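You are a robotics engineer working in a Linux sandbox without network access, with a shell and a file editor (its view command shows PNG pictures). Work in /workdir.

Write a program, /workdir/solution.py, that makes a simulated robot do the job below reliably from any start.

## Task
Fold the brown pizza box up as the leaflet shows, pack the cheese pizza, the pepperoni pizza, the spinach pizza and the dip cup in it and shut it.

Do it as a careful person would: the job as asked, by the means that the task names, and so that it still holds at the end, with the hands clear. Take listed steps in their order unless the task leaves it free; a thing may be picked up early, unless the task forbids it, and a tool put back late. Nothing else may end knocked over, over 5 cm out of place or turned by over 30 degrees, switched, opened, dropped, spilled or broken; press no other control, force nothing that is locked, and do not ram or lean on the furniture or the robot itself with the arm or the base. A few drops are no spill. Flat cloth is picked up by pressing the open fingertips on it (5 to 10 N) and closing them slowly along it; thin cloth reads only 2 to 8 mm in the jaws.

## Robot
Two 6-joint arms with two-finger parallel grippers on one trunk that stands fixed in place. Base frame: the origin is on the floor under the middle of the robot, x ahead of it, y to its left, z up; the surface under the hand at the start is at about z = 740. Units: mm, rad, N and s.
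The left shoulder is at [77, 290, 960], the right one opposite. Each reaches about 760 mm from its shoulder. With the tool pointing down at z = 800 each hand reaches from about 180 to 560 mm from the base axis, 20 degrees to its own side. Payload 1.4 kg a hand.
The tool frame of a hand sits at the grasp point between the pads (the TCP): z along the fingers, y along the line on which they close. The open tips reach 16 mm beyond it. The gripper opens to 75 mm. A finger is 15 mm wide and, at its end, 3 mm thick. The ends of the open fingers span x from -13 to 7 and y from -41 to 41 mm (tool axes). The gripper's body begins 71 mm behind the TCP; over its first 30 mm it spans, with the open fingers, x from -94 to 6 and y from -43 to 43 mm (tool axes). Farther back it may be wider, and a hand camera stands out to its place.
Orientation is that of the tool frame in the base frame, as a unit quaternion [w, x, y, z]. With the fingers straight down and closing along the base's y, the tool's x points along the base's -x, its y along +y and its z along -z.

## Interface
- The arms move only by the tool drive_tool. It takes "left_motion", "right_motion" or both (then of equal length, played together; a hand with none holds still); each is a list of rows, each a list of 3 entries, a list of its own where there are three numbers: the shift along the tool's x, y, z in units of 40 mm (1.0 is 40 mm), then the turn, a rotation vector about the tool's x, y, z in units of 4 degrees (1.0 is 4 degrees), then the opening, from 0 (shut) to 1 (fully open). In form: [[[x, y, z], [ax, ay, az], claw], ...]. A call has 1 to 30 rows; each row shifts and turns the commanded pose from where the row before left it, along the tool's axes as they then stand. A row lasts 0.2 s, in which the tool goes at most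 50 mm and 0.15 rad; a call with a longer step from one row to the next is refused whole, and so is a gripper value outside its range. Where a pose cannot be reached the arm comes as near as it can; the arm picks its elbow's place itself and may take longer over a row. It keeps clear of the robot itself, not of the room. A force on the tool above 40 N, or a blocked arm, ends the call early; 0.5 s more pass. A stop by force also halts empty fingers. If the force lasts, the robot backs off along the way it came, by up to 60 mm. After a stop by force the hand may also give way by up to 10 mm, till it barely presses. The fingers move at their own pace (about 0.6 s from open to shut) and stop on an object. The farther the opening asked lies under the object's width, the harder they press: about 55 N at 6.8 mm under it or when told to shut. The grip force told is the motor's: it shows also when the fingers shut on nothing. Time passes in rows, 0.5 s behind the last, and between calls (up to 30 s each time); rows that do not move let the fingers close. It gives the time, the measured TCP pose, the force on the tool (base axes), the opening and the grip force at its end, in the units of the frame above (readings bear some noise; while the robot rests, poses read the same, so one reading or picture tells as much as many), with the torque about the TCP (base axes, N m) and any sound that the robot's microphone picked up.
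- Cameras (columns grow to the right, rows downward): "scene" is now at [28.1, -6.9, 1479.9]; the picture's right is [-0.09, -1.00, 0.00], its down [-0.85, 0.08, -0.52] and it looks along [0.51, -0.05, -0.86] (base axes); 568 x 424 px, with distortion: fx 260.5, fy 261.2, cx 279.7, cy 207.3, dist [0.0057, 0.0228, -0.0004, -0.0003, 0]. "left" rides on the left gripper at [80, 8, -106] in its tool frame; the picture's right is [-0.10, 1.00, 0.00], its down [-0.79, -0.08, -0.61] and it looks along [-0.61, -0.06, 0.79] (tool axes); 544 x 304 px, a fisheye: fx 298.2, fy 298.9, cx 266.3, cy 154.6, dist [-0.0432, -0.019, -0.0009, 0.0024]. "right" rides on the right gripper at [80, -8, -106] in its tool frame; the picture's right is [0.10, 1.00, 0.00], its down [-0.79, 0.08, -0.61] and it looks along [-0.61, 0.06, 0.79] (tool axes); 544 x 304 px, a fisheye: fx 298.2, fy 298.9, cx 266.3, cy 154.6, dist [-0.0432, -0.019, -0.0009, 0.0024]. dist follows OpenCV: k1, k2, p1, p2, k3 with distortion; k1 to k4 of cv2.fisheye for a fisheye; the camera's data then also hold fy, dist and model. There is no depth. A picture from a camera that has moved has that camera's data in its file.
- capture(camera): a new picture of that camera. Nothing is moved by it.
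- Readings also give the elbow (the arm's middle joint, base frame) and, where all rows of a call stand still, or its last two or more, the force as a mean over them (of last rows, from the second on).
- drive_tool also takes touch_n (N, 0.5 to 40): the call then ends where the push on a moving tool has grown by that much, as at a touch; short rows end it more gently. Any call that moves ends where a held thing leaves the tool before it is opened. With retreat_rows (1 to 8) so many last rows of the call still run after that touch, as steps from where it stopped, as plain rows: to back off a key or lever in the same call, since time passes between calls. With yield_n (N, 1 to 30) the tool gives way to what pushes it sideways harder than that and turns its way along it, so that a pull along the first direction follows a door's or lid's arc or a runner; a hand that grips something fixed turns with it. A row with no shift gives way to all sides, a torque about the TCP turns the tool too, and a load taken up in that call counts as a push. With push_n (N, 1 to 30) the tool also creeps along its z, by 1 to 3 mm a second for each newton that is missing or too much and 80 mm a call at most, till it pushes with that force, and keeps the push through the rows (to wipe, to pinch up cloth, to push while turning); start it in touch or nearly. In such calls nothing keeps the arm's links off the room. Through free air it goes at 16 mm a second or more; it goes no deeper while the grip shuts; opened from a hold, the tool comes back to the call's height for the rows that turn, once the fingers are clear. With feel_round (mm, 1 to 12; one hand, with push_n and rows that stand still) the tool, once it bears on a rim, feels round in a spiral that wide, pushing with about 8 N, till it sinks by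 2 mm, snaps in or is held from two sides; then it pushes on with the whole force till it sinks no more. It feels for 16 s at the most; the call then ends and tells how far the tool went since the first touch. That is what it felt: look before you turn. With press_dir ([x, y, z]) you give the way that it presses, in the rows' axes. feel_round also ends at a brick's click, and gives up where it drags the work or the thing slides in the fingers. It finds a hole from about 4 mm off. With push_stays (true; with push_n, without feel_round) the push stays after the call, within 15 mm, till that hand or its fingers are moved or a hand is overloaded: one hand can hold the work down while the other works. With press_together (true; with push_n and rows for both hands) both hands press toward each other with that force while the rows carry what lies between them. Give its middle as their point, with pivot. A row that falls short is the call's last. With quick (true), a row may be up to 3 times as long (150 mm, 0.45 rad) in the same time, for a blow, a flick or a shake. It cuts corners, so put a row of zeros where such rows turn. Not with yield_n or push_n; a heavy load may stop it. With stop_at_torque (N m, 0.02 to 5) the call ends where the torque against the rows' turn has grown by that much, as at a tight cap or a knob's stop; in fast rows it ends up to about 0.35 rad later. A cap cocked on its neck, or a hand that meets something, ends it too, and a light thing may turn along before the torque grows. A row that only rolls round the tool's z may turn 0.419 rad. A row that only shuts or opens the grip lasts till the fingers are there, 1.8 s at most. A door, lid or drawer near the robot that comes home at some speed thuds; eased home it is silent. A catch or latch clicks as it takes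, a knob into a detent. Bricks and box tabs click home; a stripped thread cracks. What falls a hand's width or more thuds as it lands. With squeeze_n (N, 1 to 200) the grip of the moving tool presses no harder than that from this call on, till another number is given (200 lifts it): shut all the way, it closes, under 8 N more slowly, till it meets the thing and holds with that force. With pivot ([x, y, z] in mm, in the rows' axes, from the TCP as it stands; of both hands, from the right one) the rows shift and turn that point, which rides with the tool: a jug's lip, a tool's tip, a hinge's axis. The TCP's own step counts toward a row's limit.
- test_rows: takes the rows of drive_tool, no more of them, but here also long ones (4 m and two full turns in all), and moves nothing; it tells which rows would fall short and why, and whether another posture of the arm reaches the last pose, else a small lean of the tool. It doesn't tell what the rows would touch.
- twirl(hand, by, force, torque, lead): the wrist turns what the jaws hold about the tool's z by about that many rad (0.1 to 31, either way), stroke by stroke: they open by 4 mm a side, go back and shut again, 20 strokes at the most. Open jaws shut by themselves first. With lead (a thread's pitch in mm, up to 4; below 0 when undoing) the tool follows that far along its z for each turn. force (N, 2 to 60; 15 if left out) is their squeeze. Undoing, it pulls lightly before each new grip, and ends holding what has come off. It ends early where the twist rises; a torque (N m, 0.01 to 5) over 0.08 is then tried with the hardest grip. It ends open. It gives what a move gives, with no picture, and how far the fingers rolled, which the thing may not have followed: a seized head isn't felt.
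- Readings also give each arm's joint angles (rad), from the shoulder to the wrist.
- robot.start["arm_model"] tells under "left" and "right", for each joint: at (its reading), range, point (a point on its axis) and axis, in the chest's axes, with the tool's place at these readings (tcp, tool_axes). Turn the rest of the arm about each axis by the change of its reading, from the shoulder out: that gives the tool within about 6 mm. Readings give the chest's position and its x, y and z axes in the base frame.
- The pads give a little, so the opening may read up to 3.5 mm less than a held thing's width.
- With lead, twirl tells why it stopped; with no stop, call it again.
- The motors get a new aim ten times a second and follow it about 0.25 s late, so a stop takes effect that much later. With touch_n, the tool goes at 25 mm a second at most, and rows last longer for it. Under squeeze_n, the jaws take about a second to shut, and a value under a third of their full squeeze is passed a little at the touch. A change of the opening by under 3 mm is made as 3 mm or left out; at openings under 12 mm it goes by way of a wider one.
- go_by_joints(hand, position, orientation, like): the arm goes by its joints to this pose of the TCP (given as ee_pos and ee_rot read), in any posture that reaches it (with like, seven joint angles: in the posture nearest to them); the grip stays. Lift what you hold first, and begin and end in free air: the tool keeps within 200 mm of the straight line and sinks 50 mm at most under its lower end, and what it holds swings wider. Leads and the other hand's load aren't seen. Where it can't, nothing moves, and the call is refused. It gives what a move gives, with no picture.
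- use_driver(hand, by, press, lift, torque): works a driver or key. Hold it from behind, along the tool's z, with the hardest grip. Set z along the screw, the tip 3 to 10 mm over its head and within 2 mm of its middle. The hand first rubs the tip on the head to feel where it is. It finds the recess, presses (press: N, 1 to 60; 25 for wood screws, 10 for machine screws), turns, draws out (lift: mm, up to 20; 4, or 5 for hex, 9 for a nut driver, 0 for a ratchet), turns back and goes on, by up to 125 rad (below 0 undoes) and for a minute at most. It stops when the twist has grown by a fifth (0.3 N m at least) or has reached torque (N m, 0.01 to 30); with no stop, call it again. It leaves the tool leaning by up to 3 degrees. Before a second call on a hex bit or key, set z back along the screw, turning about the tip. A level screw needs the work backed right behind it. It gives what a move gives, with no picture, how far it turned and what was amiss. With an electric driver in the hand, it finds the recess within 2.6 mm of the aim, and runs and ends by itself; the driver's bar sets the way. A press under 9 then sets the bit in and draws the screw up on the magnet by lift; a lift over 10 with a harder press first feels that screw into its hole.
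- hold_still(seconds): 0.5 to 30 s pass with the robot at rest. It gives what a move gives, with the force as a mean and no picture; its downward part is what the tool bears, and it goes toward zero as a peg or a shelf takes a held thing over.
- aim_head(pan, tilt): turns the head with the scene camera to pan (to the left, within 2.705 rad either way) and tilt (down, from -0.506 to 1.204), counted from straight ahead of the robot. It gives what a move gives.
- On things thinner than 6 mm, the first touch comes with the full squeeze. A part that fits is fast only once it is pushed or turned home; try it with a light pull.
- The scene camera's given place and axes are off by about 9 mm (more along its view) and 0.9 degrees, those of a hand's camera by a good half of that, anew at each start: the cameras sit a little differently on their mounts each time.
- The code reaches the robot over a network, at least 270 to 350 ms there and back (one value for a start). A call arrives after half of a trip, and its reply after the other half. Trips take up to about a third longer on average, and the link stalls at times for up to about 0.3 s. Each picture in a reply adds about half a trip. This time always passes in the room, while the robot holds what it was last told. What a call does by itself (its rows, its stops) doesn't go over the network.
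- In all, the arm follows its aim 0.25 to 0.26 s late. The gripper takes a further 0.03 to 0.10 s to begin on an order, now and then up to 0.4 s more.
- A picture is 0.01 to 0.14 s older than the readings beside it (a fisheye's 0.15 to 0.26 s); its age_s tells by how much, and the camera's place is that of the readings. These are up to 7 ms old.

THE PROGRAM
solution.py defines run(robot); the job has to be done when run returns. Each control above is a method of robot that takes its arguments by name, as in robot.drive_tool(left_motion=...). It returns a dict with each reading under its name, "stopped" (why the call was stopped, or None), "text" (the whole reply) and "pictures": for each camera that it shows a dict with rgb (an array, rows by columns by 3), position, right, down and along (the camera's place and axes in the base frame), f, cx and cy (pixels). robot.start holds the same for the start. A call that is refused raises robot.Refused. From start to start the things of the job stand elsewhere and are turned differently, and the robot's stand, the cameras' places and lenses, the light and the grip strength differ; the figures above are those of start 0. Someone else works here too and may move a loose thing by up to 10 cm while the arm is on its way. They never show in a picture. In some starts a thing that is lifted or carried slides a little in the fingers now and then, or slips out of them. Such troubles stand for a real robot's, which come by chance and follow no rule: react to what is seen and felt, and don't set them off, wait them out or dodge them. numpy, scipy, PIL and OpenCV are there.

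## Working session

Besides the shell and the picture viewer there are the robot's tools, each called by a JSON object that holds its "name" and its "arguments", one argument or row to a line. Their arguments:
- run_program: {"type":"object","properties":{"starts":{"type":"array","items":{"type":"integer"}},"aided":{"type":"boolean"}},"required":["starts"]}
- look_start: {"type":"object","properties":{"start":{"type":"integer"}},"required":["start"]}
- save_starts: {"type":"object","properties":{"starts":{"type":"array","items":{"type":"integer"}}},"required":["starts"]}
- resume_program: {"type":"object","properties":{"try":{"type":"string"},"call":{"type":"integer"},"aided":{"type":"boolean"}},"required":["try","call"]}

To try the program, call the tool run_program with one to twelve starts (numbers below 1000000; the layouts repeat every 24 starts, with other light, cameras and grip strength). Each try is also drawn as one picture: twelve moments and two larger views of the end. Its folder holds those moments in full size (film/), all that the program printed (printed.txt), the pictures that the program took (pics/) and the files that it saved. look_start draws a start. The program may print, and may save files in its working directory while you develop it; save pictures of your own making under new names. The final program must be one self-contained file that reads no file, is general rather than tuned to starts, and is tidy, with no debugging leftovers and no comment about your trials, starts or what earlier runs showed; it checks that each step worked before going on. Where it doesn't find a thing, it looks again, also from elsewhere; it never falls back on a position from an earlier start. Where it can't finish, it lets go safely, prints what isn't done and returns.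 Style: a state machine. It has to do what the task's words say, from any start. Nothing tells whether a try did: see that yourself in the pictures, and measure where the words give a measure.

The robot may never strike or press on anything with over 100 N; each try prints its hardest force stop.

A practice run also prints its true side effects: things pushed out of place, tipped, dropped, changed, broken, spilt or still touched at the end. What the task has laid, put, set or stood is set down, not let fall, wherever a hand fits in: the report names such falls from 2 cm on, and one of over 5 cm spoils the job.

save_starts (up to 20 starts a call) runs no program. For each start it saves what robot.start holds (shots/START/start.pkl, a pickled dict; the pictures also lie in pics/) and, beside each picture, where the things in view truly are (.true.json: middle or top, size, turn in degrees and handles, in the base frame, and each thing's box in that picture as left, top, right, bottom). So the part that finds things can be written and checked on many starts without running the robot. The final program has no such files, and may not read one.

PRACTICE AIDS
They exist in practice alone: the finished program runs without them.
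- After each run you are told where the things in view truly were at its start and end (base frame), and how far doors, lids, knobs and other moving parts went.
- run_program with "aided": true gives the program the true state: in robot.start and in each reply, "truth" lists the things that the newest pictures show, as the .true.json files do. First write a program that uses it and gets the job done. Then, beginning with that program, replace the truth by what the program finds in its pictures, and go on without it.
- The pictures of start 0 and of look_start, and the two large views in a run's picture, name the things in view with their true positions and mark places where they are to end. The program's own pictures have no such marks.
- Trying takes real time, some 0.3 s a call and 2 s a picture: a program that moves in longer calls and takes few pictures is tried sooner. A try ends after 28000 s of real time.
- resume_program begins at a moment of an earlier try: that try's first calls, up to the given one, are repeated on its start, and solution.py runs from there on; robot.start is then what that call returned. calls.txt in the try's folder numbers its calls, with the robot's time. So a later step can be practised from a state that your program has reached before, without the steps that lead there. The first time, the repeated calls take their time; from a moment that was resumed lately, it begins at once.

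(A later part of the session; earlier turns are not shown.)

```bash
cd /workdir; cat src/d_vision* src/d_wares*
```

```text
# ---------------------------------------------------------------- pictures

def sample(image, uv):
    """An image's values at a row or a table of places."""
    uv = np.asarray(uv, np.float32)
    if uv.ndim == 2:
        return sample(image, np.r_[uv, [(0, 0)]][None])[0, :-1]
    return cv2.remap(image, uv[..., 0], uv[..., 1], cv2.INTER_LINEAR, borderMode=cv2.BORDER_REPLICATE)


def is_green(log_rgb):
    red, green, blue = np.moveaxis(log_rgb, -1, 0)
    return (green - red > .11) & (green - blue > .05)


class View:
    """A picture with its camera's place and lens."""

    def __init__(self, picture):
        self.rgb = picture['rgb']
        self.p = V(*picture['position'])
        self.R = Rotation.from_matrix(np.c_[picture['right'], picture['down'], picture['along']]).as_matrix()
        self.f, self.c = V(picture['f'], picture.get('fy', picture['f'])), V(picture['cx'], picture['cy'])
        self.dist, self.fisheye = V(*picture.get('dist', [0] * 5)), picture.get('model') == 'fisheye'
        rgb = cv2.GaussianBlur(self.rgb.astype(np.float32), (0, 0), .7) + 6
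        self.brown, light = (rgb[..., 0] - rgb[..., 1]) / cv2.GaussianBlur(rgb[..., :2].mean(2), (0, 0), 4), np.log(rgb.mean(2))
        black = ((rgb.max(2) < 81) & (np.ptp(rgb, axis=2) < 14)).astype(np.uint8)
        self.hidden = cv2.dilate(cv2.morphologyEx(black, cv2.MORPH_OPEN, np.ones((4, 4))), np.ones((7, 7))).astype(np.float32)
        warm = np.log(rgb[..., 0] / rgb[..., 2]) - self.table_colour @ V(1, 0, -1)
        by_table = cv2.dilate(is_green(np.log(rgb)).astype(np.uint8), np.ones((5, 5)))
        self.card = np.clip(np.where(by_table, self.brown * 8 - .2, (warm - .37) * 10), -1, 1) * (1 - self.hidden)
        down, right = np.gradient(light)
        self.grain = cv2.GaussianBlur(np.dstack([right ** 2, 2 * right * down, down ** 2]), (0, 0), 1.5 if self.fisheye else .7)

    def pixels(self, points):
        """Pixels of points given in the camera's axes."""
        k, xy = self.dist, points[..., :2]
        if self.fisheye:
            r = norm(xy) + 1e-9
            angle = np.minimum(np.arctan2(r, points[..., 2]), 1.45)
            return xy * (angle * np.polyval([*k[3::-1], 1], angle ** 2) / r)[..., None] * self.f + self.c
        xy = xy / np.maximum(points[..., 2:], 1e-3)
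        r2 = (xy ** 2).sum(-1)[..., None]
        slant = 2 * xy * (xy @ k[3:1:-1])[..., None] + r2 * k[3:1:-1]
        return (xy * np.polyval([k[4], k[1], k[0], 1], r2) + slant) * self.f + self.c

    def project(self, points):
        return self.pixels((points - self.p) @ self.R)

    def rays(self, uv):
        K = V([self.f[0], 0, self.c[0]], [0, self.f[1], self.c[1]], [0, 0, 1])
        undo = cv2.fisheye.undistortPoints if self.fisheye else cv2.undistortPoints
        xy = undo(np.asarray(uv, float).reshape(-1, 1, 2), K, self.dist[:4] if self.fisheye else self.dist)[:, 0]
        return unit(np.c_[xy, np.ones(len(xy))]) @ self.R.T

    def on_level(self, points, z):
        """Where the rays through these points meet that level."""
        ray = points - self.p
        return self.p + ray * (z - self.p[2]) / np.minimum(ray[..., 2:], -1e-3)

    def anchor(self, old, new):
        """Moves the camera along with the box, where that turns out to lie elsewhere."""
        turn = rot(Z, new.yaw - old.yaw)
        self.p, self.R = new.centre + turn @ (self.p - old.centre), turn @ self.R

    def shows(self, points, margin=4):
        uv = self.project(points)
        ahead = unit(points - self.p) @ self.R[:, 2] > .3
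        return ahead & (uv > margin).all(-1) & (uv < V(*self.rgb.shape[1::-1]) - 1 - margin).all(-1)

    @cached_property
    def table_colour(self):
        shown = np.log(self.rgb + 12.)
        green = is_green(shown)
        return np.median(shown[green] if green.any() else shown[0], 0)

    def colours(self, points):
        """Redness, blueness and brightness at these points: logarithms, counted from those of the table."""
        shown = np.log(sample(self.rgb, self.project(points)) + 12.) - self.table_colour
        return (shown @ V([1, 0, 0], [-1, -1, 1], [0, 1, 0])).astype(np.float32)

    def outline(self, box, wanted=True):
        """Of the wanted border points, those in view: their indices, where the card's colour ends, outward normals in the picture,
        and whether card lies behind them. A cut face in view is dark, so the colour ends short of it."""
        index = np.flatnonzero(wanted & self.shows(box.rim[0]))
        point, along, out, normal = (part[index] for part in box.rim)
        ray = unit(point - self.p)
        away = unit(np.cross(along, ray))
        away *= np.sign((away * out).sum(1))[:, None]
        face = np.sign((away * normal).sum(1)) * np.where(box.CUT[index] & ((out * ray).sum(1) < 0), -.5, 1)
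        point = point + normal * face[:, None] * CARD / 2
        uv = self.project(point)
        across = unit(self.project(point + along) - uv)[:, ::-1] * [1, -1]
        across *= np.sign((across * (self.project(point + away) - uv)).sum(1))[:, None]
        before, *behind = box.hits(self.p, point + V(0, 1.5, 5)[:, None, None] * away, box.OWNER[index])
        seen = (before > .985) & (abs((along * ray).sum(1)) < .95) & (sample(self.hidden, uv) == 0)
        return index[seen], point[seen], across[seen], np.isfinite(behind).any(0)[seen]

    def unclaimed(self, box, moving):
        """The pixels that are away from the cut edges that stay."""
        mask = np.ones(self.card.shape, np.float32)
        for u, v in self.project(self.outline(box, box.CUT & ~moving)[1]).round().astype(int):
            cv2.circle(mask, (u, v), 5 if self.fisheye else 1, 0, -1)
        return mask

    def match(self, box, moving, unclaimed):
        """How well the box explains the picture: by the card that it covers, and by the moving cut edges,
        which show as a row of flutes where they face the camera and else as a line."""
        point, _, out, _ = box.rim
        uv, mask = self.project(point), np.zeros(self.card.shape, np.uint8)
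        for i in range(len(NAMES)):
            cv2.fillPoly(mask, [(uv[box.OWNER == i] * 8).round().astype(np.int32)], 1, shift=3)
        index, _, across, _ = self.outline(box, box.CUT & moving)
        fluted = (out * unit(self.p - point)).sum(1)[index, None] > .4
        u, v = np.moveaxis([across, np.where(fluted & self.fisheye, across[:, ::-1] * [1, -1], across)], -1, 0)
        sharp = np.sqrt(abs((sample(self.grain, uv[index]) * np.dstack([u * u, u * v, v * v])).sum(-1)))
        cell = norm(box.centre - self.p) / self.f[0] / 4
        return self.card[mask > 0].sum() * cell ** 2 + (np.minimum(sharp / .08, 1.5) - .4).mean(0) @ sample(unclaimed, uv[index])

    def shows_undone(self, box, name):
        """Whether the picture is better explained with that crease all but flat."""
        moving = box.carried([name])
        mask = self.unclaimed(box, moving)
        return self.match(box.folded({name: 8}), moving, mask) > self.match(box, moving, mask) + 12

    def steps(self, uv, across, reach):
        """How far along each normal the step from card to table lies, whether there is one, and whether the ground would show one."""
        offsets = np.arange(-reach - 2, reach + 2.1, .5)
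        line = uv[:, None] + across[:, None] * offsets[:, None]
        brown = np.mean([sample(self.brown, line + along * (across[:, None, ::-1] * [1, -1])) for along in (-2.5, 0, 2.5)], 0)
        offsets = offsets[4:-4]
        step = (brown[:, :-8] - brown[:, 8:]) * (sample(self.hidden, line[:, 4:-4]) == 0) * (brown[:, :-8] > 0)
        best = (step * (1 - .3 * (offsets / reach) ** 2)).argmax(1)
        top = step[np.arange(len(best)), best]
        weight = np.maximum(step - .6 * top[:, None], 0) * (abs(offsets - offsets[best][:, None]) < 3)
        found = (top > .13) & (best > 0) & (best < len(offsets) - 1)
        return (weight * offsets).sum(1) / (weight.sum(1) + 1e-9), found, found | (abs(brown[:, -1]) > .13)

    def register(self, box, doubt, skip=(), reaches=(32, 20, 12, 7, 4, 3)):
        """Moves the camera, within the covariance doubt (mm, degrees), till the box's outline, but for the panels to skip,
        lies on the picture's. Gives the share of the outline that does, the camera's move and the doubt that is left."""
        p0, R0, move, prior = self.p, self.R, np.zeros(6), np.linalg.inv(doubt)
        for reach in reaches:
            _, point, across, backed = self.outline(box, ~box.carried(skip))
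            point, across = point[~backed], across[~backed]
            if len(point) < 20:
                return 0., move, doubt
            offset, found, telling = self.steps(self.project(point), across, reach)
            goal = self.project(point) + across * offset[:, None]

            def miss(p, R):
                return ((self.pixels((point - p) @ R) - goal) * across).sum(1)

            for scale in np.maximum(reach * V(.6, .3, .2, .12), .5):
                error = miss(self.p, self.R)
                J = np.c_[(*(miss(self.p + axis, self.R) - error for axis in np.eye(3)),
                           *(10 * (miss(self.p, rot(axis, .1) @ self.R) - error) for axis in np.eye(3)))]
                weight = found / (1 + (error / scale) ** 2) ** 2 / (4 * scale ** 2)
                known = J.T @ (J * weight[:, None]) + prior
                move = move - np.linalg.solve(known, J.T @ (weight * error) + prior @ move)
                self.p, self.R = p0 + move[:3], rotmat(np.radians(move[3:])) @ R0
        return (found & (abs(error) < 1.4)).sum() / max(telling.sum(), 20), move, np.linalg.inv(known)

    def camera_shift(self, p, R):
        """How far (tool axes) a hand's camera sits from its given place, from the open fingers' tips in its picture."""
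        tips, seen = p + V([6, -39.5, 16], [6, 39.5, 16]) @ R.T, []
        for u, v in self.project(tips).round().astype(int):
            crop = cv2.resize(self.rgb[v - 22:v + 30, u - 26:u + 26].max(2), None, fx=4, fy=4, interpolation=cv2.INTER_CUBIC)
            finger, ground = np.percentile(crop[-40:], 8), np.percentile(crop[:100], 30)
            if ground - finger < 35:
                return None
            _, label, stats, _ = cv2.connectedComponentsWithStats((crop < .55 * finger + .45 * ground).astype(np.uint8))
            rows, columns = np.nonzero(label == 1 + stats[1:, cv2.CC_STAT_AREA].argmax())
            apex = columns[rows < rows.min() + 10]
            if rows.min() < 8 or np.ptp(apex) > 44:
                return None
            seen.append((u - 26.5 + (apex.mean() + .5) / 4, v - 22.5 + rows.min() / 4))
        across = [np.eye(3) - np.outer(ray, ray) for ray in self.rays(seen)]
        return R.T @ (np.linalg.solve(sum(across), sum(A @ tip for A, tip in zip(across, tips))) - self.p)


def fold_to_fit(views, guesses, names, spreads=(25, 12, 6, 3, 1.5)):
    """The box, bred from the guesses by changing the named creases, that best explains the views."""
    chance, moving = np.random.default_rng(0), guesses[0].carried(names)
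    angles = np.array([[box.angles[name] for name in names] for box in guesses])
    least, most = np.array([Box.range_of(name) for name in names]).T
    least, most = np.maximum(least, angles.min(0) - 35), np.minimum(most, angles.max(0) + 30)
    masks = [view.unclaimed(guesses[-1], moving) for view in views]

    def rated(tried):
        box = guesses[0].folded(dict(zip(names, tried)))
        odd = np.minimum(abs(tried - angles) / 6, 4).sum(1).min() + 100 * (box.rim[0][:, 2].min() < TABLE - 3)
        return sum(view.match(box, moving, mask) * (1 if view.fisheye else .5) for view, mask in zip(views, masks)) - odd, tried, box

    pool = [rated(tried) for tried in angles]
    for spread in spreads:
        for parent in itertools.islice(itertools.cycle(pool[:]), 24 * len(names) + 8):
            turns = chance.normal(0, spread, len(names)) * (chance.random(len(names)) < 1.7 / len(names))
            turns[1:] -= turns[:-1] * (chance.random() < .35)
            pool.append(rated(np.clip(parent[1] + turns, least, most)))
        pool = sorted(pool, key=lambda entry: -entry[0])[:4]
    return pool[0][2]


class Plan:
    """The table from above, as a picture shows it."""
    CELL = 4.
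    CORNER = V(100, -860)
    GRID = np.stack(np.meshgrid(np.arange(100, 1000, CELL), np.arange(-860, 860, CELL), [TABLE], indexing='ij'), -1)[:, :, 0]

    def __init__(self, view):
        self.view = view
        uv = view.project(self.GRID)
        self.rgb = sample(view.rgb, uv).astype(np.float32) + 6
        red, green, blue = np.moveaxis(np.log(self.rgb), -1, 0)
        self.green = is_green(np.log(self.rgb))
        self.card = (red - green > .06) & (red - blue > .3)
        self.bare = self.green | (red - green < .08) & (green < view.table_colour[1] - .1)

    def cells(self, points):
        """Row and column of points, with fractions."""
        return (points[..., :2] - self.CORNER) / self.CELL

    def shadow(self, box):
        """The cells that the box covers in the picture."""
        mask = np.zeros(self.green.shape, np.uint8)
        for (R, origin), (*_, corners) in zip(box.frames, PANELS.values()):
            ground = self.view.on_level(origin + corners @ R[:, :2].T, TABLE)
            cv2.fillPoly(mask, [(self.cells(ground)[:, ::-1] * 8).round().astype(np.int32)], 1, shift=3)
        return mask

    def search(self, boxes, span):
        """Of these boxes, each shifted by up to span, the one that best fits the card on the table, and its score before it."""
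        evidence = (self.card.astype(np.float32) - self.green) * (self.GRID[..., 0] > self.table_edge())
        n, best = int(span / self.CELL), (-np.inf, None)
        for box in boxes:
            inside = self.shadow(box)
            pattern = (inside - 1.5 * (cv2.dilate(inside, np.ones((9, 9))) - inside)).astype(np.float32)
            x, y, w, h = cv2.boundingRect((pattern != 0).astype(np.uint8))
            score = cv2.matchTemplate(np.pad(evidence, n)[y:y + h + 2 * n, x:x + w + 2 * n], pattern[y:y + h, x:x + w], cv2.TM_CCORR)
            shift = (V(*np.unravel_index(score.argmax(), score.shape)) - n) * self.CELL
            best = max(best, (score.max(), box.moved(*(box.centre[:2] + shift), box.yaw)), key=lambda pair: pair[0])
        return best

    def table_edge(self):
        """The x of the table top's near edge."""
        bright = self.rgb[..., 1] > .7 * np.percentile(self.rgb[..., 1][self.green], 30)
        top = cv2.morphologyEx((self.green & bright).astype(np.uint8), cv2.MORPH_OPEN, np.ones((3, 9)))[:, abs(self.GRID[0, :, 1]) < 520]
        return self.CORNER[0] + (np.percentile(top.argmax(0)[top.any(0)], 30) - .5) * self.CELL

    def things(self, box, edge, size):
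        """The cells of whatever else than the box is on the table and at least so many cells wide."""
        x, y = self.GRID[..., 0], self.GRID[..., 1]
        things = ~self.bare & (cv2.dilate(self.shadow(box), np.ones((5, 5))) == 0) & (x > edge + 12) & (abs(y) < 700)
        return cv2.morphologyEx(things.astype(np.uint8), cv2.MORPH_OPEN, np.ones((size, size)))

    def leaflet(self, box):
        """For each column, the least x of the leaflet's foot there and close by."""
        cells = cv2.dilate(self.things(box, 540, 31), np.ones((17, 17))) & self.things(box, 540, 4)
        cells = cv2.dilate(cells, np.ones((1, 17)))
        return np.where(cells.any(0), self.GRID[cells.argmax(0), 0, 0], 1000)

    def room(self, box, edge):
        """For each cell, the distance to the nearest thing on the table other than the box."""
        return cv2.distanceTransform(1 - self.things(box, edge, 7), cv2.DIST_L2, 5) * self.CELL

    def boards(self, box, edge, feet):
        """Points all over what is on the table near these places."""
        cells = self.GRID[::3, ::3][self.things(box, edge, 9)[::3, ::3] > 0]
        return cells[cdist(cells, feet).min(1) < 80] if len(feet) else cells[:0]

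    def board_under(self, box, edge, foot):
        """Points of the top of the board on which a thing stands, well inside its rim."""
        things = self.things(box, edge, 9)
        _, parts = cv2.connectedComponents(things)
        inside = (parts == parts[tuple(self.cells(foot).round().astype(int))]) & (cv2.erode(things, np.ones((11, 11))) > 0)
        return self.view.on_level(self.GRID[inside], TABLE + BOARD)


# ---------------------------------------------------------------- the things to be packed

CIRCLE = rot(Z, np.arange(0, 360, 7.5))[:, :, 0]


@dataclass(frozen=True)
class Thing:
    """A round thing with a disc on its top, a pizza's sauce or the cup's lid. Its colours are those of the middle, the disc's rim,
    what is next to that and what is round about, each as redness, blueness, brightness and unevenness."""
    name: str
    width: float
    height: float
    disc: float         # the disc's radius
    level: float        # its height over the foot
    contrast: tuple     # weights of redness, blueness and brightness that set it off
    colours: tuple
    leeway: float       # how badly its colours may fit

    def balls(self, middle):
        """Balls all round its side, for any leading axes of its middle."""
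        return middle[..., None, :] + CIRCLE[::6] * (self.width - self.height) / 2, np.full(8, self.height / 2 + 1)


def pizza(topping, leeway, *colours):
    return Thing(topping + ' pizza', 55, 17, 20.8, 15, (1, .3, 0), (*colours, (.5, -.12, -.1, .12)), leeway)


THINGS = (pizza('cheese', 60, (.5, -.29, .44, .09), (.81, -.34, -.1, .1), (.69, -.21, 0, .08)),
          pizza('pepperoni', 60, (.92, -.12, -.28, .19), (.92, -.19, -.24, .12), (.71, -.18, -.06, .07)),
          pizza('spinach', 30, (.34, -.3, .15, .12), (.72, -.29, -.09, .11), (.65, -.2, 0, .08)),
          Thing('dip cup', 46, 20, 23.9, 20, (0, .7, .4), ((.26, .26, .52, .01), (.3, .23, .46, .04), (.41, .11, .12, .08), (.45, -.06, -.14, .12)), 28))
WOOD = (.52, -.08, .1, .03), (.54, -.1, .02, .04), (.54, -.1, -.02, .06), (.48, -.08, -.05, .14)


def sightings(view, level=27., lenience=1., cell=2.5):
    """For each thing the places at that level, likeliest first, where a view shows its colours rather than those of bare wood,
    but not on the leaflet's paper."""
    grid = np.stack(np.meshgrid(np.arange(150, 900, cell), np.arange(-650, 650, cell), [TABLE + level], indexing='ij'), -1)[:, :, 0]
    shown, radius, rings = view.colours(grid), np.hypot(*np.mgrid[-15:16, -15:16]) * cell, []
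    shown = cv2.GaussianBlur(shown, (0, 0), 2.4 / cell) if view.fisheye else shown
    for inner, outer in ((0, 12), (18, 22), (23, 27), (32, 37)):
        ring = ((radius >= inner) & (radius < outer)).astype(np.float32)
        mean, square = (cv2.filter2D(image, -1, ring / ring.sum()) for image in (shown, shown[..., 0] ** 2))
        rings.append(np.dstack([mean, np.sqrt(abs(square - mean[..., 0] ** 2))]))
    leeway = V([.05, .12, .07, .04], [.07, .12, .09, .04], [.05, .05, .07, .03], [.2, .07, .15, .15])

    def misfit_of(colours):
        off = np.stack(rings, 2) - colours
        return (((off - off[:, :, :3].mean(2, keepdims=True) * [.3, .3, .7, 0]) / leeway) ** 2).sum((2, 3))

    misfits, wood, found, around = {thing: misfit_of(thing.colours) for thing in THINGS}, misfit_of(WOOD), {}, np.ones((25, 25))
    paper = cv2.blur(((shown[..., 1] > .1) & (shown[..., 2] > .15)).astype(np.float32), (40, 40)) > .27
    best = cv2.erode(np.min(list(misfits.values()), 0), around)
    for thing, misfit in misfits.items():
        likely = (misfit == cv2.erode(misfit, around)) & (misfit < np.minimum(best + 6, wood)) & (misfit < thing.leeway * lenience) & ~paper & view.shows(grid, 8)
        found[thing] = grid[likely][np.argsort((2 * misfit - best)[likely])]
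    return found


def disc_near(view, thing, top):
    """The share of a circle that a view shows as the rim of the thing's disc near that place, its middle, and how high the thing's
    foot is over the table, to judge by its size."""
    radii, radius = np.arange(13, 32, .5), thing.disc
    for reach in (6, 4, 2.5):
        tint = cv2.GaussianBlur(view.colours(top + CIRCLE[:, None] * radii[:, None]) @ V(*thing.contrast), (5, 1), 0)
        fall = (tint[:, :-4] - tint[:, 4:]) * (abs(radii[2:-2] - radius) < reach) * (tint[:, :-4] > V(*thing.contrast) @ thing.colours[2][:3])
        edges, weight, terms = radii[2:-2][fall.argmax(1)], np.clip(fall.max(1), 1e-3, .2), np.c_[CIRCLE[:, :2], np.ones(len(CIRCLE))]
        fit = V(0, 0, radius)
        for scale in (4, 2, 1, .7):
            trust = weight / (1 + ((terms @ fit - edges) / scale) ** 2)
            fit = np.linalg.lstsq(terms * trust[:, None], edges * trust, rcond=None)[0]
        top, radius = top + V(*fit[:2], 0), fit[2]
    height = view.p[2] + (top - view.p)[2] * thing.disc / radius - thing.level - TABLE
    return ((abs(terms @ fit - edges) < 1.2) & (weight > .06)).mean() * (-15 < height < 27), top, height


def locate(view, thing, top):
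    """The middle of a thing's foot, from a close view of its disc near that place; None if there is no such disc.
    The disc's size and the colour round it tell whether the thing stands on a board or on the table."""
    share, top, height = max((disc_near(view, thing, top + aside) for aside in (0, *6 * CIRCLE[::8], *13 * CIRCLE[::4])), key=lambda disc: disc[0])
    say('disc', thing.name, round(share, 2), round(height, 1))
    if share < .5:
        return None
    green = is_green(np.log(sample(view.rgb, view.project(top + CIRCLE * 35 - thing.level * Z)) + 12.)).mean()
    ground = TABLE + BOARD * (height - BOARD / 2 > 25 * (green - .4))
    return view.on_level(top, ground + thing.level) - thing.level * Z


def drift(earlier, view, top):
    """How far aside a later view shows the thing with this top; None if it is not within a centimetre."""
    grid = top + np.dstack([*np.mgrid[-38:39, -38:39], np.zeros((77, 77))])
    before, now = (cv2.GaussianBlur(each.colours(grid).astype(np.float32), (0, 0), 1.2) for each in (earlier, view))
    match = cv2.matchTemplate(now, before[10:-10, 10:-10], cv2.TM_CCOEFF_NORMED)
    say('drift', match.max(), np.unravel_index(match.argmax(), match.shape))
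    return V(*np.unravel_index(match.argmax(), match.shape), 10) - 10 if match.max() > .6 else None
```

```bash
cd /workdir; sed -n 222,248p src/f_hands.py; cat src/e_rig.py
```

```text
    """Looks, presses and folds."""
    AXES, TILTS = leanings((0, 15, 30, 42, 54))

    def stances(self, hand, points, costs, obstacles, avoid=None, limit=50., grip=0.):
        """The cost and the aim of the best way for the fingertips to stand on one of the points, clear of the obstacles
        and of the other arm's balls to avoid. Open fingers both stand."""
        level = abs(self.AXES[:, 2, 1]) * grip < .01
        R, tilts = self.AXES[level], self.TILTS[level]
        q = hand.joints(points[:, None], R, TIPS).reshape(-1, 6)
        cost = (costs[:, None] + (tilts / 30) ** 2 + 1.5 * (tilts > 40)).ravel() + np.maximum(22 - slack(q), 0) / 8
        order = np.argsort(cost)[:(slack(q) > 6).sum()]
        best = limit, None
        for part in np.array_split(order, len(order) // 200 + 1):
            if not len(part) or cost[part[0]] > best[0]:
                break
            gaps = self.clearance(hand, q[part], grip, obstacles) + 2
            if avoid is not None:
                gaps = np.minimum(gaps, gap(hand.balls(q[part], grip, GUARD), avoid) - 14)
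            total = cost[part] + np.where(gaps > 2, np.maximum(20 - gaps, 0) / 8, np.inf)
            point, axes = divmod(part[total.argmin()], len(R))
            best = min(best, (total.min(), Aim(points[point], R[axes], grip)), key=lambda pair: pair[0])
        return best

    def land(self, hand, aim, depth=15.):
        """Comes down on the surface that lies about at the aim. Tells whether it is there."""
        self.move(hand, aim.shifted(5 * Z), speed=10)
        free = hand.force[2]


# ---------------------------------------------------------------- the robot

@dataclass(frozen=True)
class Aim:
    """Where a point of the tool is truly to be, how the tool is to stand, its opening, the force that the point is to exert
    and the most that the jaws may press. A springy force is one that has to suit the card's stiffness.
    At an exact aim, what the arm falls short by is made up for."""
    point: np.ndarray
    R: np.ndarray
    grip: float = 0.
    tip: np.ndarray = field(default_factory=TIPS.copy)
    force: np.ndarray = field(default_factory=V(0, 0, 0).copy)
    squeeze: float = 25.
    springy: bool = False
    exact: bool = False

    def but(self, **changes):
        return replace(self, **changes)

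    def shifted(self, by, **changes):
        return replace(self, point=self.point + by, **changes)

    def by_tip(self, tip):
        """The same pose, told by another point of the tool."""
        return replace(self, point=self.point + self.R @ (tip - self.tip), tip=tip)

    def steps_to(self, other, n):
        return [self.towards(other, (k + 1) / n) for k in range(n)]

    def towards(self, other, share):
        mix = lambda a, b: a + (b - a) * share
        return Aim(mix(self.point, other.point), rotmat(rotvec(other.R @ self.R.T) * share) @ self.R, mix(self.grip, other.grip),
                   mix(self.tip, other.tip), mix(self.force, other.force), other.squeeze, other.springy)


class Hand:
    """One arm with what is known of its errors: joints (6, degrees), place (3) and the camera's turn on its mount (3)."""

    def __init__(self, name, start):
        self.name = name
        self.arm = Arm(1 if name == 'left' else -1)
        self.errors = np.zeros(12)
        self.read(start)
        self.lens, (p, R) = View(start['pictures'][name]), self.arm.pose(self.q)
        self.mount = R.T @ (self.lens.p - p), R.T @ self.lens.R
        self.shift, self.cargo = np.zeros(3), None
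        self.sent, self.aim = self.q, self.now(grip=1.)

    def read(self, reply):
        if self.name + '_ee_pos' in reply:
            R = Rotation.from_quat(np.roll(reply[self.name + '_ee_rot'], -1)).as_matrix()
            self.q = self.arm.joints(V(*reply[self.name + '_ee_pos']), R)
            self.force, self.width = V(*reply[self.name + '_force']), reply[self.name + '_width']

    def revise(self, errors):
        """Takes on new errors; the aim is then where the same command truly leads."""
        q = self.joints(self.aim.point, self.aim.R, self.aim.tip)
        self.errors = errors
        p, R = self.true_pose(q)
        self.aim = self.aim.but(point=p + R @ self.aim.tip, R=R)

    def true_pose(self, q):
        p, R = self.arm.pose(q + np.radians(self.errors[:6]))
        return p + self.errors[6:9], R

    def now(self, tip=TIPS, grip=None):
        """Where the hand truly is."""
        p, R = self.true_pose(self.q)
        return Aim(p + R @ tip, R, self.aim.grip if grip is None else grip, tip)

    def joints(self, point, R, tip):
        """The readings at which the tool truly stands so."""
        return self.arm.joints(point - R @ tip - self.errors[6:9], R) - np.radians(self.errors[:6])

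    def command(self, aim):
        """The joints to ask for: beyond the aim by as much as they give way under its force."""
        q = self.joints(aim.point, aim.R, aim.tip)
        return q + aim.force @ self.arm.jacobian(q, aim.point)[:3] / 1000 / STIFFNESS

    def load(self):
        """The force that the steered point exerts, from how far the joints give way."""
        friction = V(.5, 1.5, 1.2, .14, .12, .07)
        levers = self.arm.jacobian(self.q, self.now(self.aim.tip).point)[:3].T / 1000
        return np.linalg.lstsq(levers / friction[:, None], STIFFNESS * (self.sent - self.q) / friction, rcond=None)[0]

    def balls(self, q, grip, table):
        """The balls of GUARD, where the robot takes them to be, or those of another table, where they truly are."""
        grip = self.cargo.width / 75 if self.cargo else grip
        if table is GUARD:
            return self.arm.balls(q, grip, table)
        centres, radii = self.arm.balls(q + np.radians(self.errors[:6]), grip, table)
        return centres + self.errors[6:9], radii

    def ends(self, q, grip):
        """The balls of the fingertips and of what they hold."""
        p, R = self.true_pose(q)
        return joined(self.balls(q, grip, ENDS), *[self.cargo.balls(p + R @ PADS)] if self.cargo else [])

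    def sweep(self, aims):
        """What the robot keeps clear for this hand through these aims."""
        balls = [self.balls(q, aim.grip, GUARD) for aim in aims for q in (self.command(aim), self.joints(aim.point, aim.R, aim.tip))]
        return np.array([centres for centres, _ in balls]), balls[0][1]

    def lens_at(self, aim):
        """A view, for its geometry alone, as this hand would have it at that aim."""
        self.lens.p, self.lens.R = aim.point + aim.R @ (self.mount[0] - aim.tip), aim.R @ self.mount[1]
        return self.lens

    def place_camera(self, view):
        """Sets a view of this hand where its camera truly is; gives how it depends on the errors."""
        q = self.arm.joints(*self.carrier(view))
        p, R = self.true_pose(q)
        R = R @ rotmat(np.radians(self.errors[9:]))
        view.p, view.R = p + R @ (self.mount[0] + self.shift), R @ self.mount[1]
        return self.dependence(q)

    def dependence(self, q):
        """How the camera's place (mm) and turn (degrees) depend on the errors."""
        p, R = self.true_pose(q)
        lever = R @ self.mount[0]
        by_joints = self.arm.jacobian(q, p + lever) * np.repeat([np.pi / 180, 1], 3)[:, None]
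        return np.c_[by_joints, np.eye(6, 3), np.r_[np.radians(np.cross(R.T, lever).T), R]]

    def carrier(self, view):
        """The pose that the tool read when a view was taken."""
        R = view.given[1] @ self.mount[1].T
        return view.given[0] - R @ self.mount[0], R

    def camera_shift(self, view):
        view.p, view.R = view.given
        return view.camera_shift(*self.carrier(view))


class Rig:
    """Moves the hands and takes pictures. Each picture of the box refines, in one Kalman filter, the errors of both arms (12 each),
    those of the scene camera (6) and the box's place (3)."""

    def __init__(self, robot):
        self.robot = robot
        self.hands = [Hand(name, robot.start) for name in HANDS]
        self.box, self.clicks, self.failures, self.chance = None, 0, 0, np.random.default_rng(0)
        self.table_edge, self.leaflet = 200., np.full(Plan.GRID.shape[1], 600.)
        self.boards, self.feet, self.outcomes = np.zeros((0, 3)), {}, [{}]
        self.forget()

    def forget(self):
        """Starts the filter anew."""
        self.doubt = np.diag(np.r_[np.tile([.7, 1, 1.2, 2.5, 2.5, 2.5, 7, 6, 4, .4, .4, .4], 2), 9, 9, 10, .8, .8, .8, 0, 0, 0] ** 2)
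        self.scene_errors = np.zeros(6)
        for hand in self.hands:
            hand.revise(np.zeros(12))

    def other(self, hand):
        return self.hands[1 - self.hands.index(hand)]

    def note(self, reply):
        for hand in self.hands:
            hand.read(reply)
        self.clicks += str(reply.get('heard')).count('click')
        return reply

    def expect(self, names, *outcomes):
        """Notes how these creases may stand after the next step, if not as now. The last outcome is the most in the way."""
        self.outcomes = [dict(zip(names, angles)) for angles in ([self.box.angles[name] for name in names], *outcomes)]

    def assume(self):
        self.box = self.box and self.box.folded(self.outcomes[-1])

    # Motion

    def play(self, paths, still=0, **options):
        """Plays equally long lists of (joints, opening), one for each hand that moves. The robot stops where card that lay
        between the fingers leaves them; that matters only to a hand that carries."""
        if min(slack(q) for path in paths.values() for q, _ in path) < -21:
            raise Trouble('a pose is out of reach')
        rows, steps = {hand: [] for hand in paths}, []
        for index, step in enumerate(zip(*(path + path[-1:] * still for path in paths.values()))):
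            ends = [hand.arm.pose(np.array([hand.sent, q])) for hand, (q, _) in zip(paths, step)]
            n = int(max(max(norm(p[1] - p[0]) / 45, norm(rotvec(R[0].T @ R[1])) / .14) for p, R in ends)) + 1
            steps += [index] * n
            for hand, (q, grip) in zip(paths, step):
                p, R = hand.arm.pose(np.linspace(hand.sent, q, n + 1))
                rows[hand] += [[(R[k].T @ (p[k + 1] - p[k]) / 40).round(9).tolist(), (np.degrees(rotvec(R[k].T @ R[k + 1])) / 4).round(9).tolist(),
                                float(np.clip(grip, 0, 1))] for k in range(n)]
                hand.sent = q
        for first in range(0, len(steps), 30):
            reply = self.note(self.robot.drive_tool(**{hand.name + '_motion': part[first:first + 30] for hand, part in rows.items()}, **options))
            if reply['stopped'] or 'short' in reply['text']:
                for hand in paths:
                    hand.sent, hand.aim = hand.q, hand.now(grip=hand.width / 75)
                row = re.search(r'row (\d+).*held thing', reply['stopped'] or '')
                if not row or any(hand.cargo for hand in paths):
                    raise Trouble(f'a move ended early: {reply["stopped"] or re.search(".*short.*", reply["text"])[0]}')
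                say('goes on after', reply['stopped'])
                rest = {hand: path[min(steps[first + int(row[1]) - 1], len(path) - 1):] for hand, path in paths.items()}
                return self.play(rest, still, **options)

    def follow(self, plans, speed=20., still=1, **options):
        """Takes each hand along straight lines through its aims; speed is in mm a row."""
        paths, last = {hand: [] for hand in plans}, {hand: hand.aim.by_tip(aims[0].tip) for hand, aims in plans.items()}
        for step in zip(*plans.values()):
            n = int(max(max(norm(b.point - a.point) / speed, norm(rotvec(a.R.T @ b.R)) / .12, norm(b.force - a.force) / 4)
                        for a, b in zip(last.values(), step)) - 1e-6) + 1
            for hand, goal in zip(plans, step):
                paths[hand] += [(hand.command(aim), aim.grip) for aim in last[hand].steps_to(goal, n)]
                last[hand] = goal
        self.play(paths, still, **options)
        for hand, aim in last.items():
            hand.aim = aim

    def move(self, hand, *aims, **options):
        self.follow({hand: aims}, **options)

    def wait(self, seconds):
        self.note(self.robot.hold_still(seconds=seconds))

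    def obstacles(self, *boxes):
        """Balls all over the box, as it stands or in each of these states, the boards and the things to be packed."""
        things = [thing.balls(foot + Z * thing.height / 2) for thing, foot in self.feet.items()]
        return joined((self.boards + Z * BOARD / 3, BOARD * 2 / 3), *things, *(box.balls for box in boxes or [self.box] if box))

    def before_leaflet(self, points):
        return np.interp(points[..., 1], Plan.GRID[0, :, 1], self.leaflet) - points[..., 0]

    def clearance(self, hand, q, grip, obstacles, least_slack=1):
        """The least gap of the hand, but for its fingertips, to the robot's body, the table, the leaflet and the obstacles."""
        centres, radii = hull = hand.balls(q, grip, HULL)
        height = centres[..., 2] - TABLE
        leaflet = np.maximum(self.before_leaflet(centres) + .2 * height, height - 300)
        gaps = np.minimum(body_gap(hand.arm.balls(q, grip, GUARD[:19])) - 8, (np.minimum(height, leaflet) - radii).min(-1))
        return np.where(slack(q) > least_slack, np.minimum(gaps, gap(hull, obstacles)), -999)

    def rise(self, hand, aim, height, drift):
        """Joints on the way from an aim up to that height of the fingertips, and at last aside by the drift.
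        The hand draws in where reach ends, and leans where the wrist's range does."""
        climb = max(height - aim.by_tip(TIPS).point[2], 0)
        inward, way, drawn = unit((hand.arm.base - aim.point) * [1, 1, 0]), [], 0
        for share in np.linspace(0, 1, int((climb + norm(drift)) / 20) + 2):
            point = aim.point + share * climb * Z + share ** 2 * drift
            while not (q := hand.joints(point + drawn * inward, aim.R, aim.tip))[2] > LOWEST[2] and drawn < 120:
                drawn += 2
            way.append(np.clip(q, LOWEST + .05 * share, HIGHEST - .05 * share))
        return np.array(way)

    def room(self, hand, q, grip, obstacles):
        """The least gap of the hand, with its fingertips and what they hold, to the obstacles and to the other arm."""
        other = self.other(hand)
        return np.min([self.clearance(hand, q, grip, obstacles, -3), gap(hand.ends(q, grip), obstacles) - 2,
                       gap(hand.balls(q, grip, GUARD), other.balls(other.sent, other.aim.grip, GUARD)) - 14], 0)

    def route(self, hand, goal):
        """The joints of a way through free air to the goal, the index at which the opening changes, and its least gap.
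        It tries plain ways first, the lowest first, and then any."""
        side, obstacles, chance, best = hand.arm.side, self.obstacles(), np.random.default_rng(0), (None, 0, -np.inf)

        def room_from_end(way, grip):
            gaps = self.room(hand, way, grip, obstacles)
            return (gaps + 5 + max(3 - gaps[0], 0) * np.maximum(1 - np.arange(len(way)) / 4, 0)).min()

        plain = sorted(itertools.product((50, 70, 90, 115, 160, 220, 270), (0, .15, .3, .5)), key=lambda way: way[0] + 400 * way[1])
        for k in range(len(plain) + 250):
            if k < len(plain):
                heights, swing, drifts = plain[k][:1] * 2, plain[k][1], np.zeros((2, 3))
            else:
                heights, swing, drifts = 40 + 240 * chance.random(2) ** 2, chance.random() / 2, chance.normal(0, 60, (2, 3)) * [1, 1, 0]
            up, down = (self.rise(hand, aim, TABLE + height, drift) for aim, height, drift in zip((hand.aim, goal), heights, drifts))
            ends = [q + np.eye(6)[0] * side * np.clip(.8 - side * q[0], 0, swing) for q in (up[-1], down[-1])]
            across = np.r_[np.linspace(up[-1], ends[0], 5), np.linspace(*ends, 24)[1:-1], np.linspace(ends[1], down[-1], 5)]
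            if not np.isfinite(across).all():
                continue
            least = min(self.room(hand, across, goal.grip, obstacles).min(), hand.ends(across, goal.grip)[0][..., 2].min() - TABLE - 30)
            if least > best[2] + 1:
                least = min(least, room_from_end(up, hand.aim.grip), room_from_end(down, goal.grip))
            if least > best[2] + 1:
                best = np.r_[up, across[1:-1], down[::-1]], len(up), least
            if best[2] > (7 if k < len(plain) else 3):
                break
        return best

    def lowered(self, hand, way):
        """The same way, but no higher than need be, so that a thing that slips out of the fingers does not fall far."""
        p, R = hand.arm.pose(np.concatenate([np.linspace(a, b, 3, endpoint=False) for a, b in zip(way, way[1:])] + [way[-1:]]))
        drops = np.arange(0, 120, 4)
        q = np.nan_to_num(hand.arm.joints(p[:, None] - drops[:, None] * Z, R[:, None]))
        free = (self.room(hand, q, 0, self.obstacles()) > 9) & (hand.ends(q, 0)[0][..., 2].min(-1) > TABLE + 32) & (slack(q) > 2)
        drop = drops[np.maximum(free.cumprod(1).sum(1) - 1, 0)]
        drop[[0, -1]] = 0
        drop = (drop + cdist(p[:, :2], p[:, :2]) * 1.5 + abs(np.arange(len(p))[:, None] - np.arange(len(p))) * .3 + p[:, 2:] - p[:, 2]).min(1)
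        return hand.arm.joints(p - np.maximum(drop, 0)[:, None] * Z, R)

    def travel(self, hand, goal, **options):
        """Goes up, across and down to the goal, gently at both ends, and slowly and low with a thing in the fingers."""
        way, turn, least = self.route(hand, goal)
        if least < -3:
            raise Trouble(f'no free way for the {hand.name} hand')
        way, pace = (self.lowered(hand, way), .45) if hand.cargo else (way, 1)
        p, R = hand.arm.pose(way)
        lengths = np.maximum(norm(np.diff(p, axis=0)) / 40, norm(rotvec(R[1:] @ R[:-1].transpose(0, 2, 1))) / .13) / pace
        marks = np.r_[0, np.cumsum(lengths + 1e-6)]
        n = int(marks[-1]) + 4
        steps = np.minimum(np.minimum(np.arange(1, n + 1) / 2, np.arange(n, 0, -1) / 4), 1)
        path = [(V(*(np.interp(at, marks, joint) for joint in way.T)), hand.aim.grip if at < marks[turn - 1] - 1e-3 else goal.grip)
                for at in np.cumsum(steps) / steps.sum() * marks[-1]]
        self.play({hand: path}, still=2, **options)
        hand.aim = goal

    def park(self, hand, afresh=False):
        """Takes a hand out to its side; afresh also makes the robot's command and this one agree again."""
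        goal = Aim(V(300, 550 * hand.arm.side, 940), frame(-Z, -X), 1.)
        if norm(hand.aim.point - goal.point) > 25:
            self.travel(hand, goal)
        if afresh:
            hand.sent = hand.command(goal)
            p, R = hand.arm.pose(hand.sent)
            self.note(self.robot.go_by_joints(hand=hand.name, position=p.tolist(), orientation=np.roll(Rotation.from_matrix(R).as_quat(), 1).tolist()))

    def withdraw(self):
        """Ends whatever the hands were doing: they let go, draw back along their fingers and park."""
        self.assume()
        for hand in sorted(self.hands, key=lambda hand: (hand.aim.force[2] < -8, -hand.now().point[2])):
            free = hand.now(grip=max(hand.aim.grip, min(hand.width / 75 + .2, 1)))
            ways = [free.shifted(way * 35) for way in (-free.R[:, 2], Z, 0 * Z)]
            hand.cargo = None
            for _ in range(3):
                try:
                    self.move(hand, free, free, next((aim for aim in ways if slack(hand.command(aim)) > -5), free), speed=8)
                    self.park(hand, afresh=True)
                    break
                except (Trouble, self.robot.Refused):
                    free = hand.now()
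                    ways = [free.shifted(Z * up) for up in (70, 30, 0)]

    # Pictures

    def view(self, hand=None):
        """A new picture from a hand, or from the scene camera, with how its place depends on the filter's state."""
        name = hand.name if hand else 'scene'
        view = View(self.note(self.robot.capture(camera=name))['pictures'][name])
        view.depends = np.zeros((6, len(self.doubt)))
        if hand:
            first = 12 * self.hands.index(hand)
            view.given = view.p, view.R
            view.depends[:, first:first + 12] = hand.place_camera(view)
        else:
            view.p, view.R = view.p + self.scene_errors[:3], rotmat(np.radians(self.scene_errors[3:])) @ view.R
            view.depends[:, 24:30] = np.eye(6)
        view.noise = np.diag(np.repeat([1.2, .3] if hand else [3, .3], 3) ** 2)
        return view

    def unsettle(self, mm, degrees):
        """Notes that the box may have moved by about so much."""
        self.doubt[30:, 30:] += np.diag(V(mm, mm, degrees) ** 2)

    def fit(self, view, skip=(), least=.6, earlier=()):
        """Refines the state by a view of the box, but for the panels to skip, and keeps earlier views true to it.
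        Tells whether the box is there as thought."""
        H = view.depends.copy()
        H[:3, 30:] = -np.c_[X, Y, np.radians(np.cross(Z, view.p - self.box.centre))]
        H[5, 32] = -1
        expected, box, place = H @ self.doubt @ H.T + view.noise, self.box, (view.p, view.R)
        far = 2.5 * view.f[0] * (np.sqrt(expected[0, 0] + expected[1, 1]) / (view.p[2] - TABLE) + np.radians(np.sqrt(expected[5, 5])) / 2)
        share, move, left = view.register(box, expected, skip, [r for r in (48, 32, 20, 12, 7, 4, 3) if r <= max(far, 7)])
        view.share = share
        if share < least:
            view.p, view.R = place
            return False
        self.correct(H, expected, move, left)
        for each in (view, *earlier):
            each.anchor(box, self.box)
        return True

    def felt(self, hand, height):
        """Refines the state by a touch of the steered point at a known height."""
        point, H, first = hand.now(hand.aim.tip).point, np.zeros((1, len(self.doubt))), 12 * self.hands.index(hand)
        H[0, first:first + 9] = *np.radians(hand.arm.jacobian(hand.q, point)[2]), *Z
        if abs(height - point[2]) < 6:
            self.correct(H, H @ self.doubt @ H.T + 1, V(height - point[2]), 0)

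    def correct(self, H, expected, found, left):
        gain = self.doubt @ H.T @ np.linalg.inv(expected)
        change = gain @ found
        self.doubt = self.doubt - gain @ (expected - left) @ gain.T
        for hand, part in zip(self.hands, (change[:12], change[12:24])):
            hand.revise(hand.errors + part)
        self.scene_errors = self.scene_errors + change[24:30]
        self.box = self.box.moved(*(self.box.centre[:2] + change[30:32]), self.box.yaw + change[32])
```

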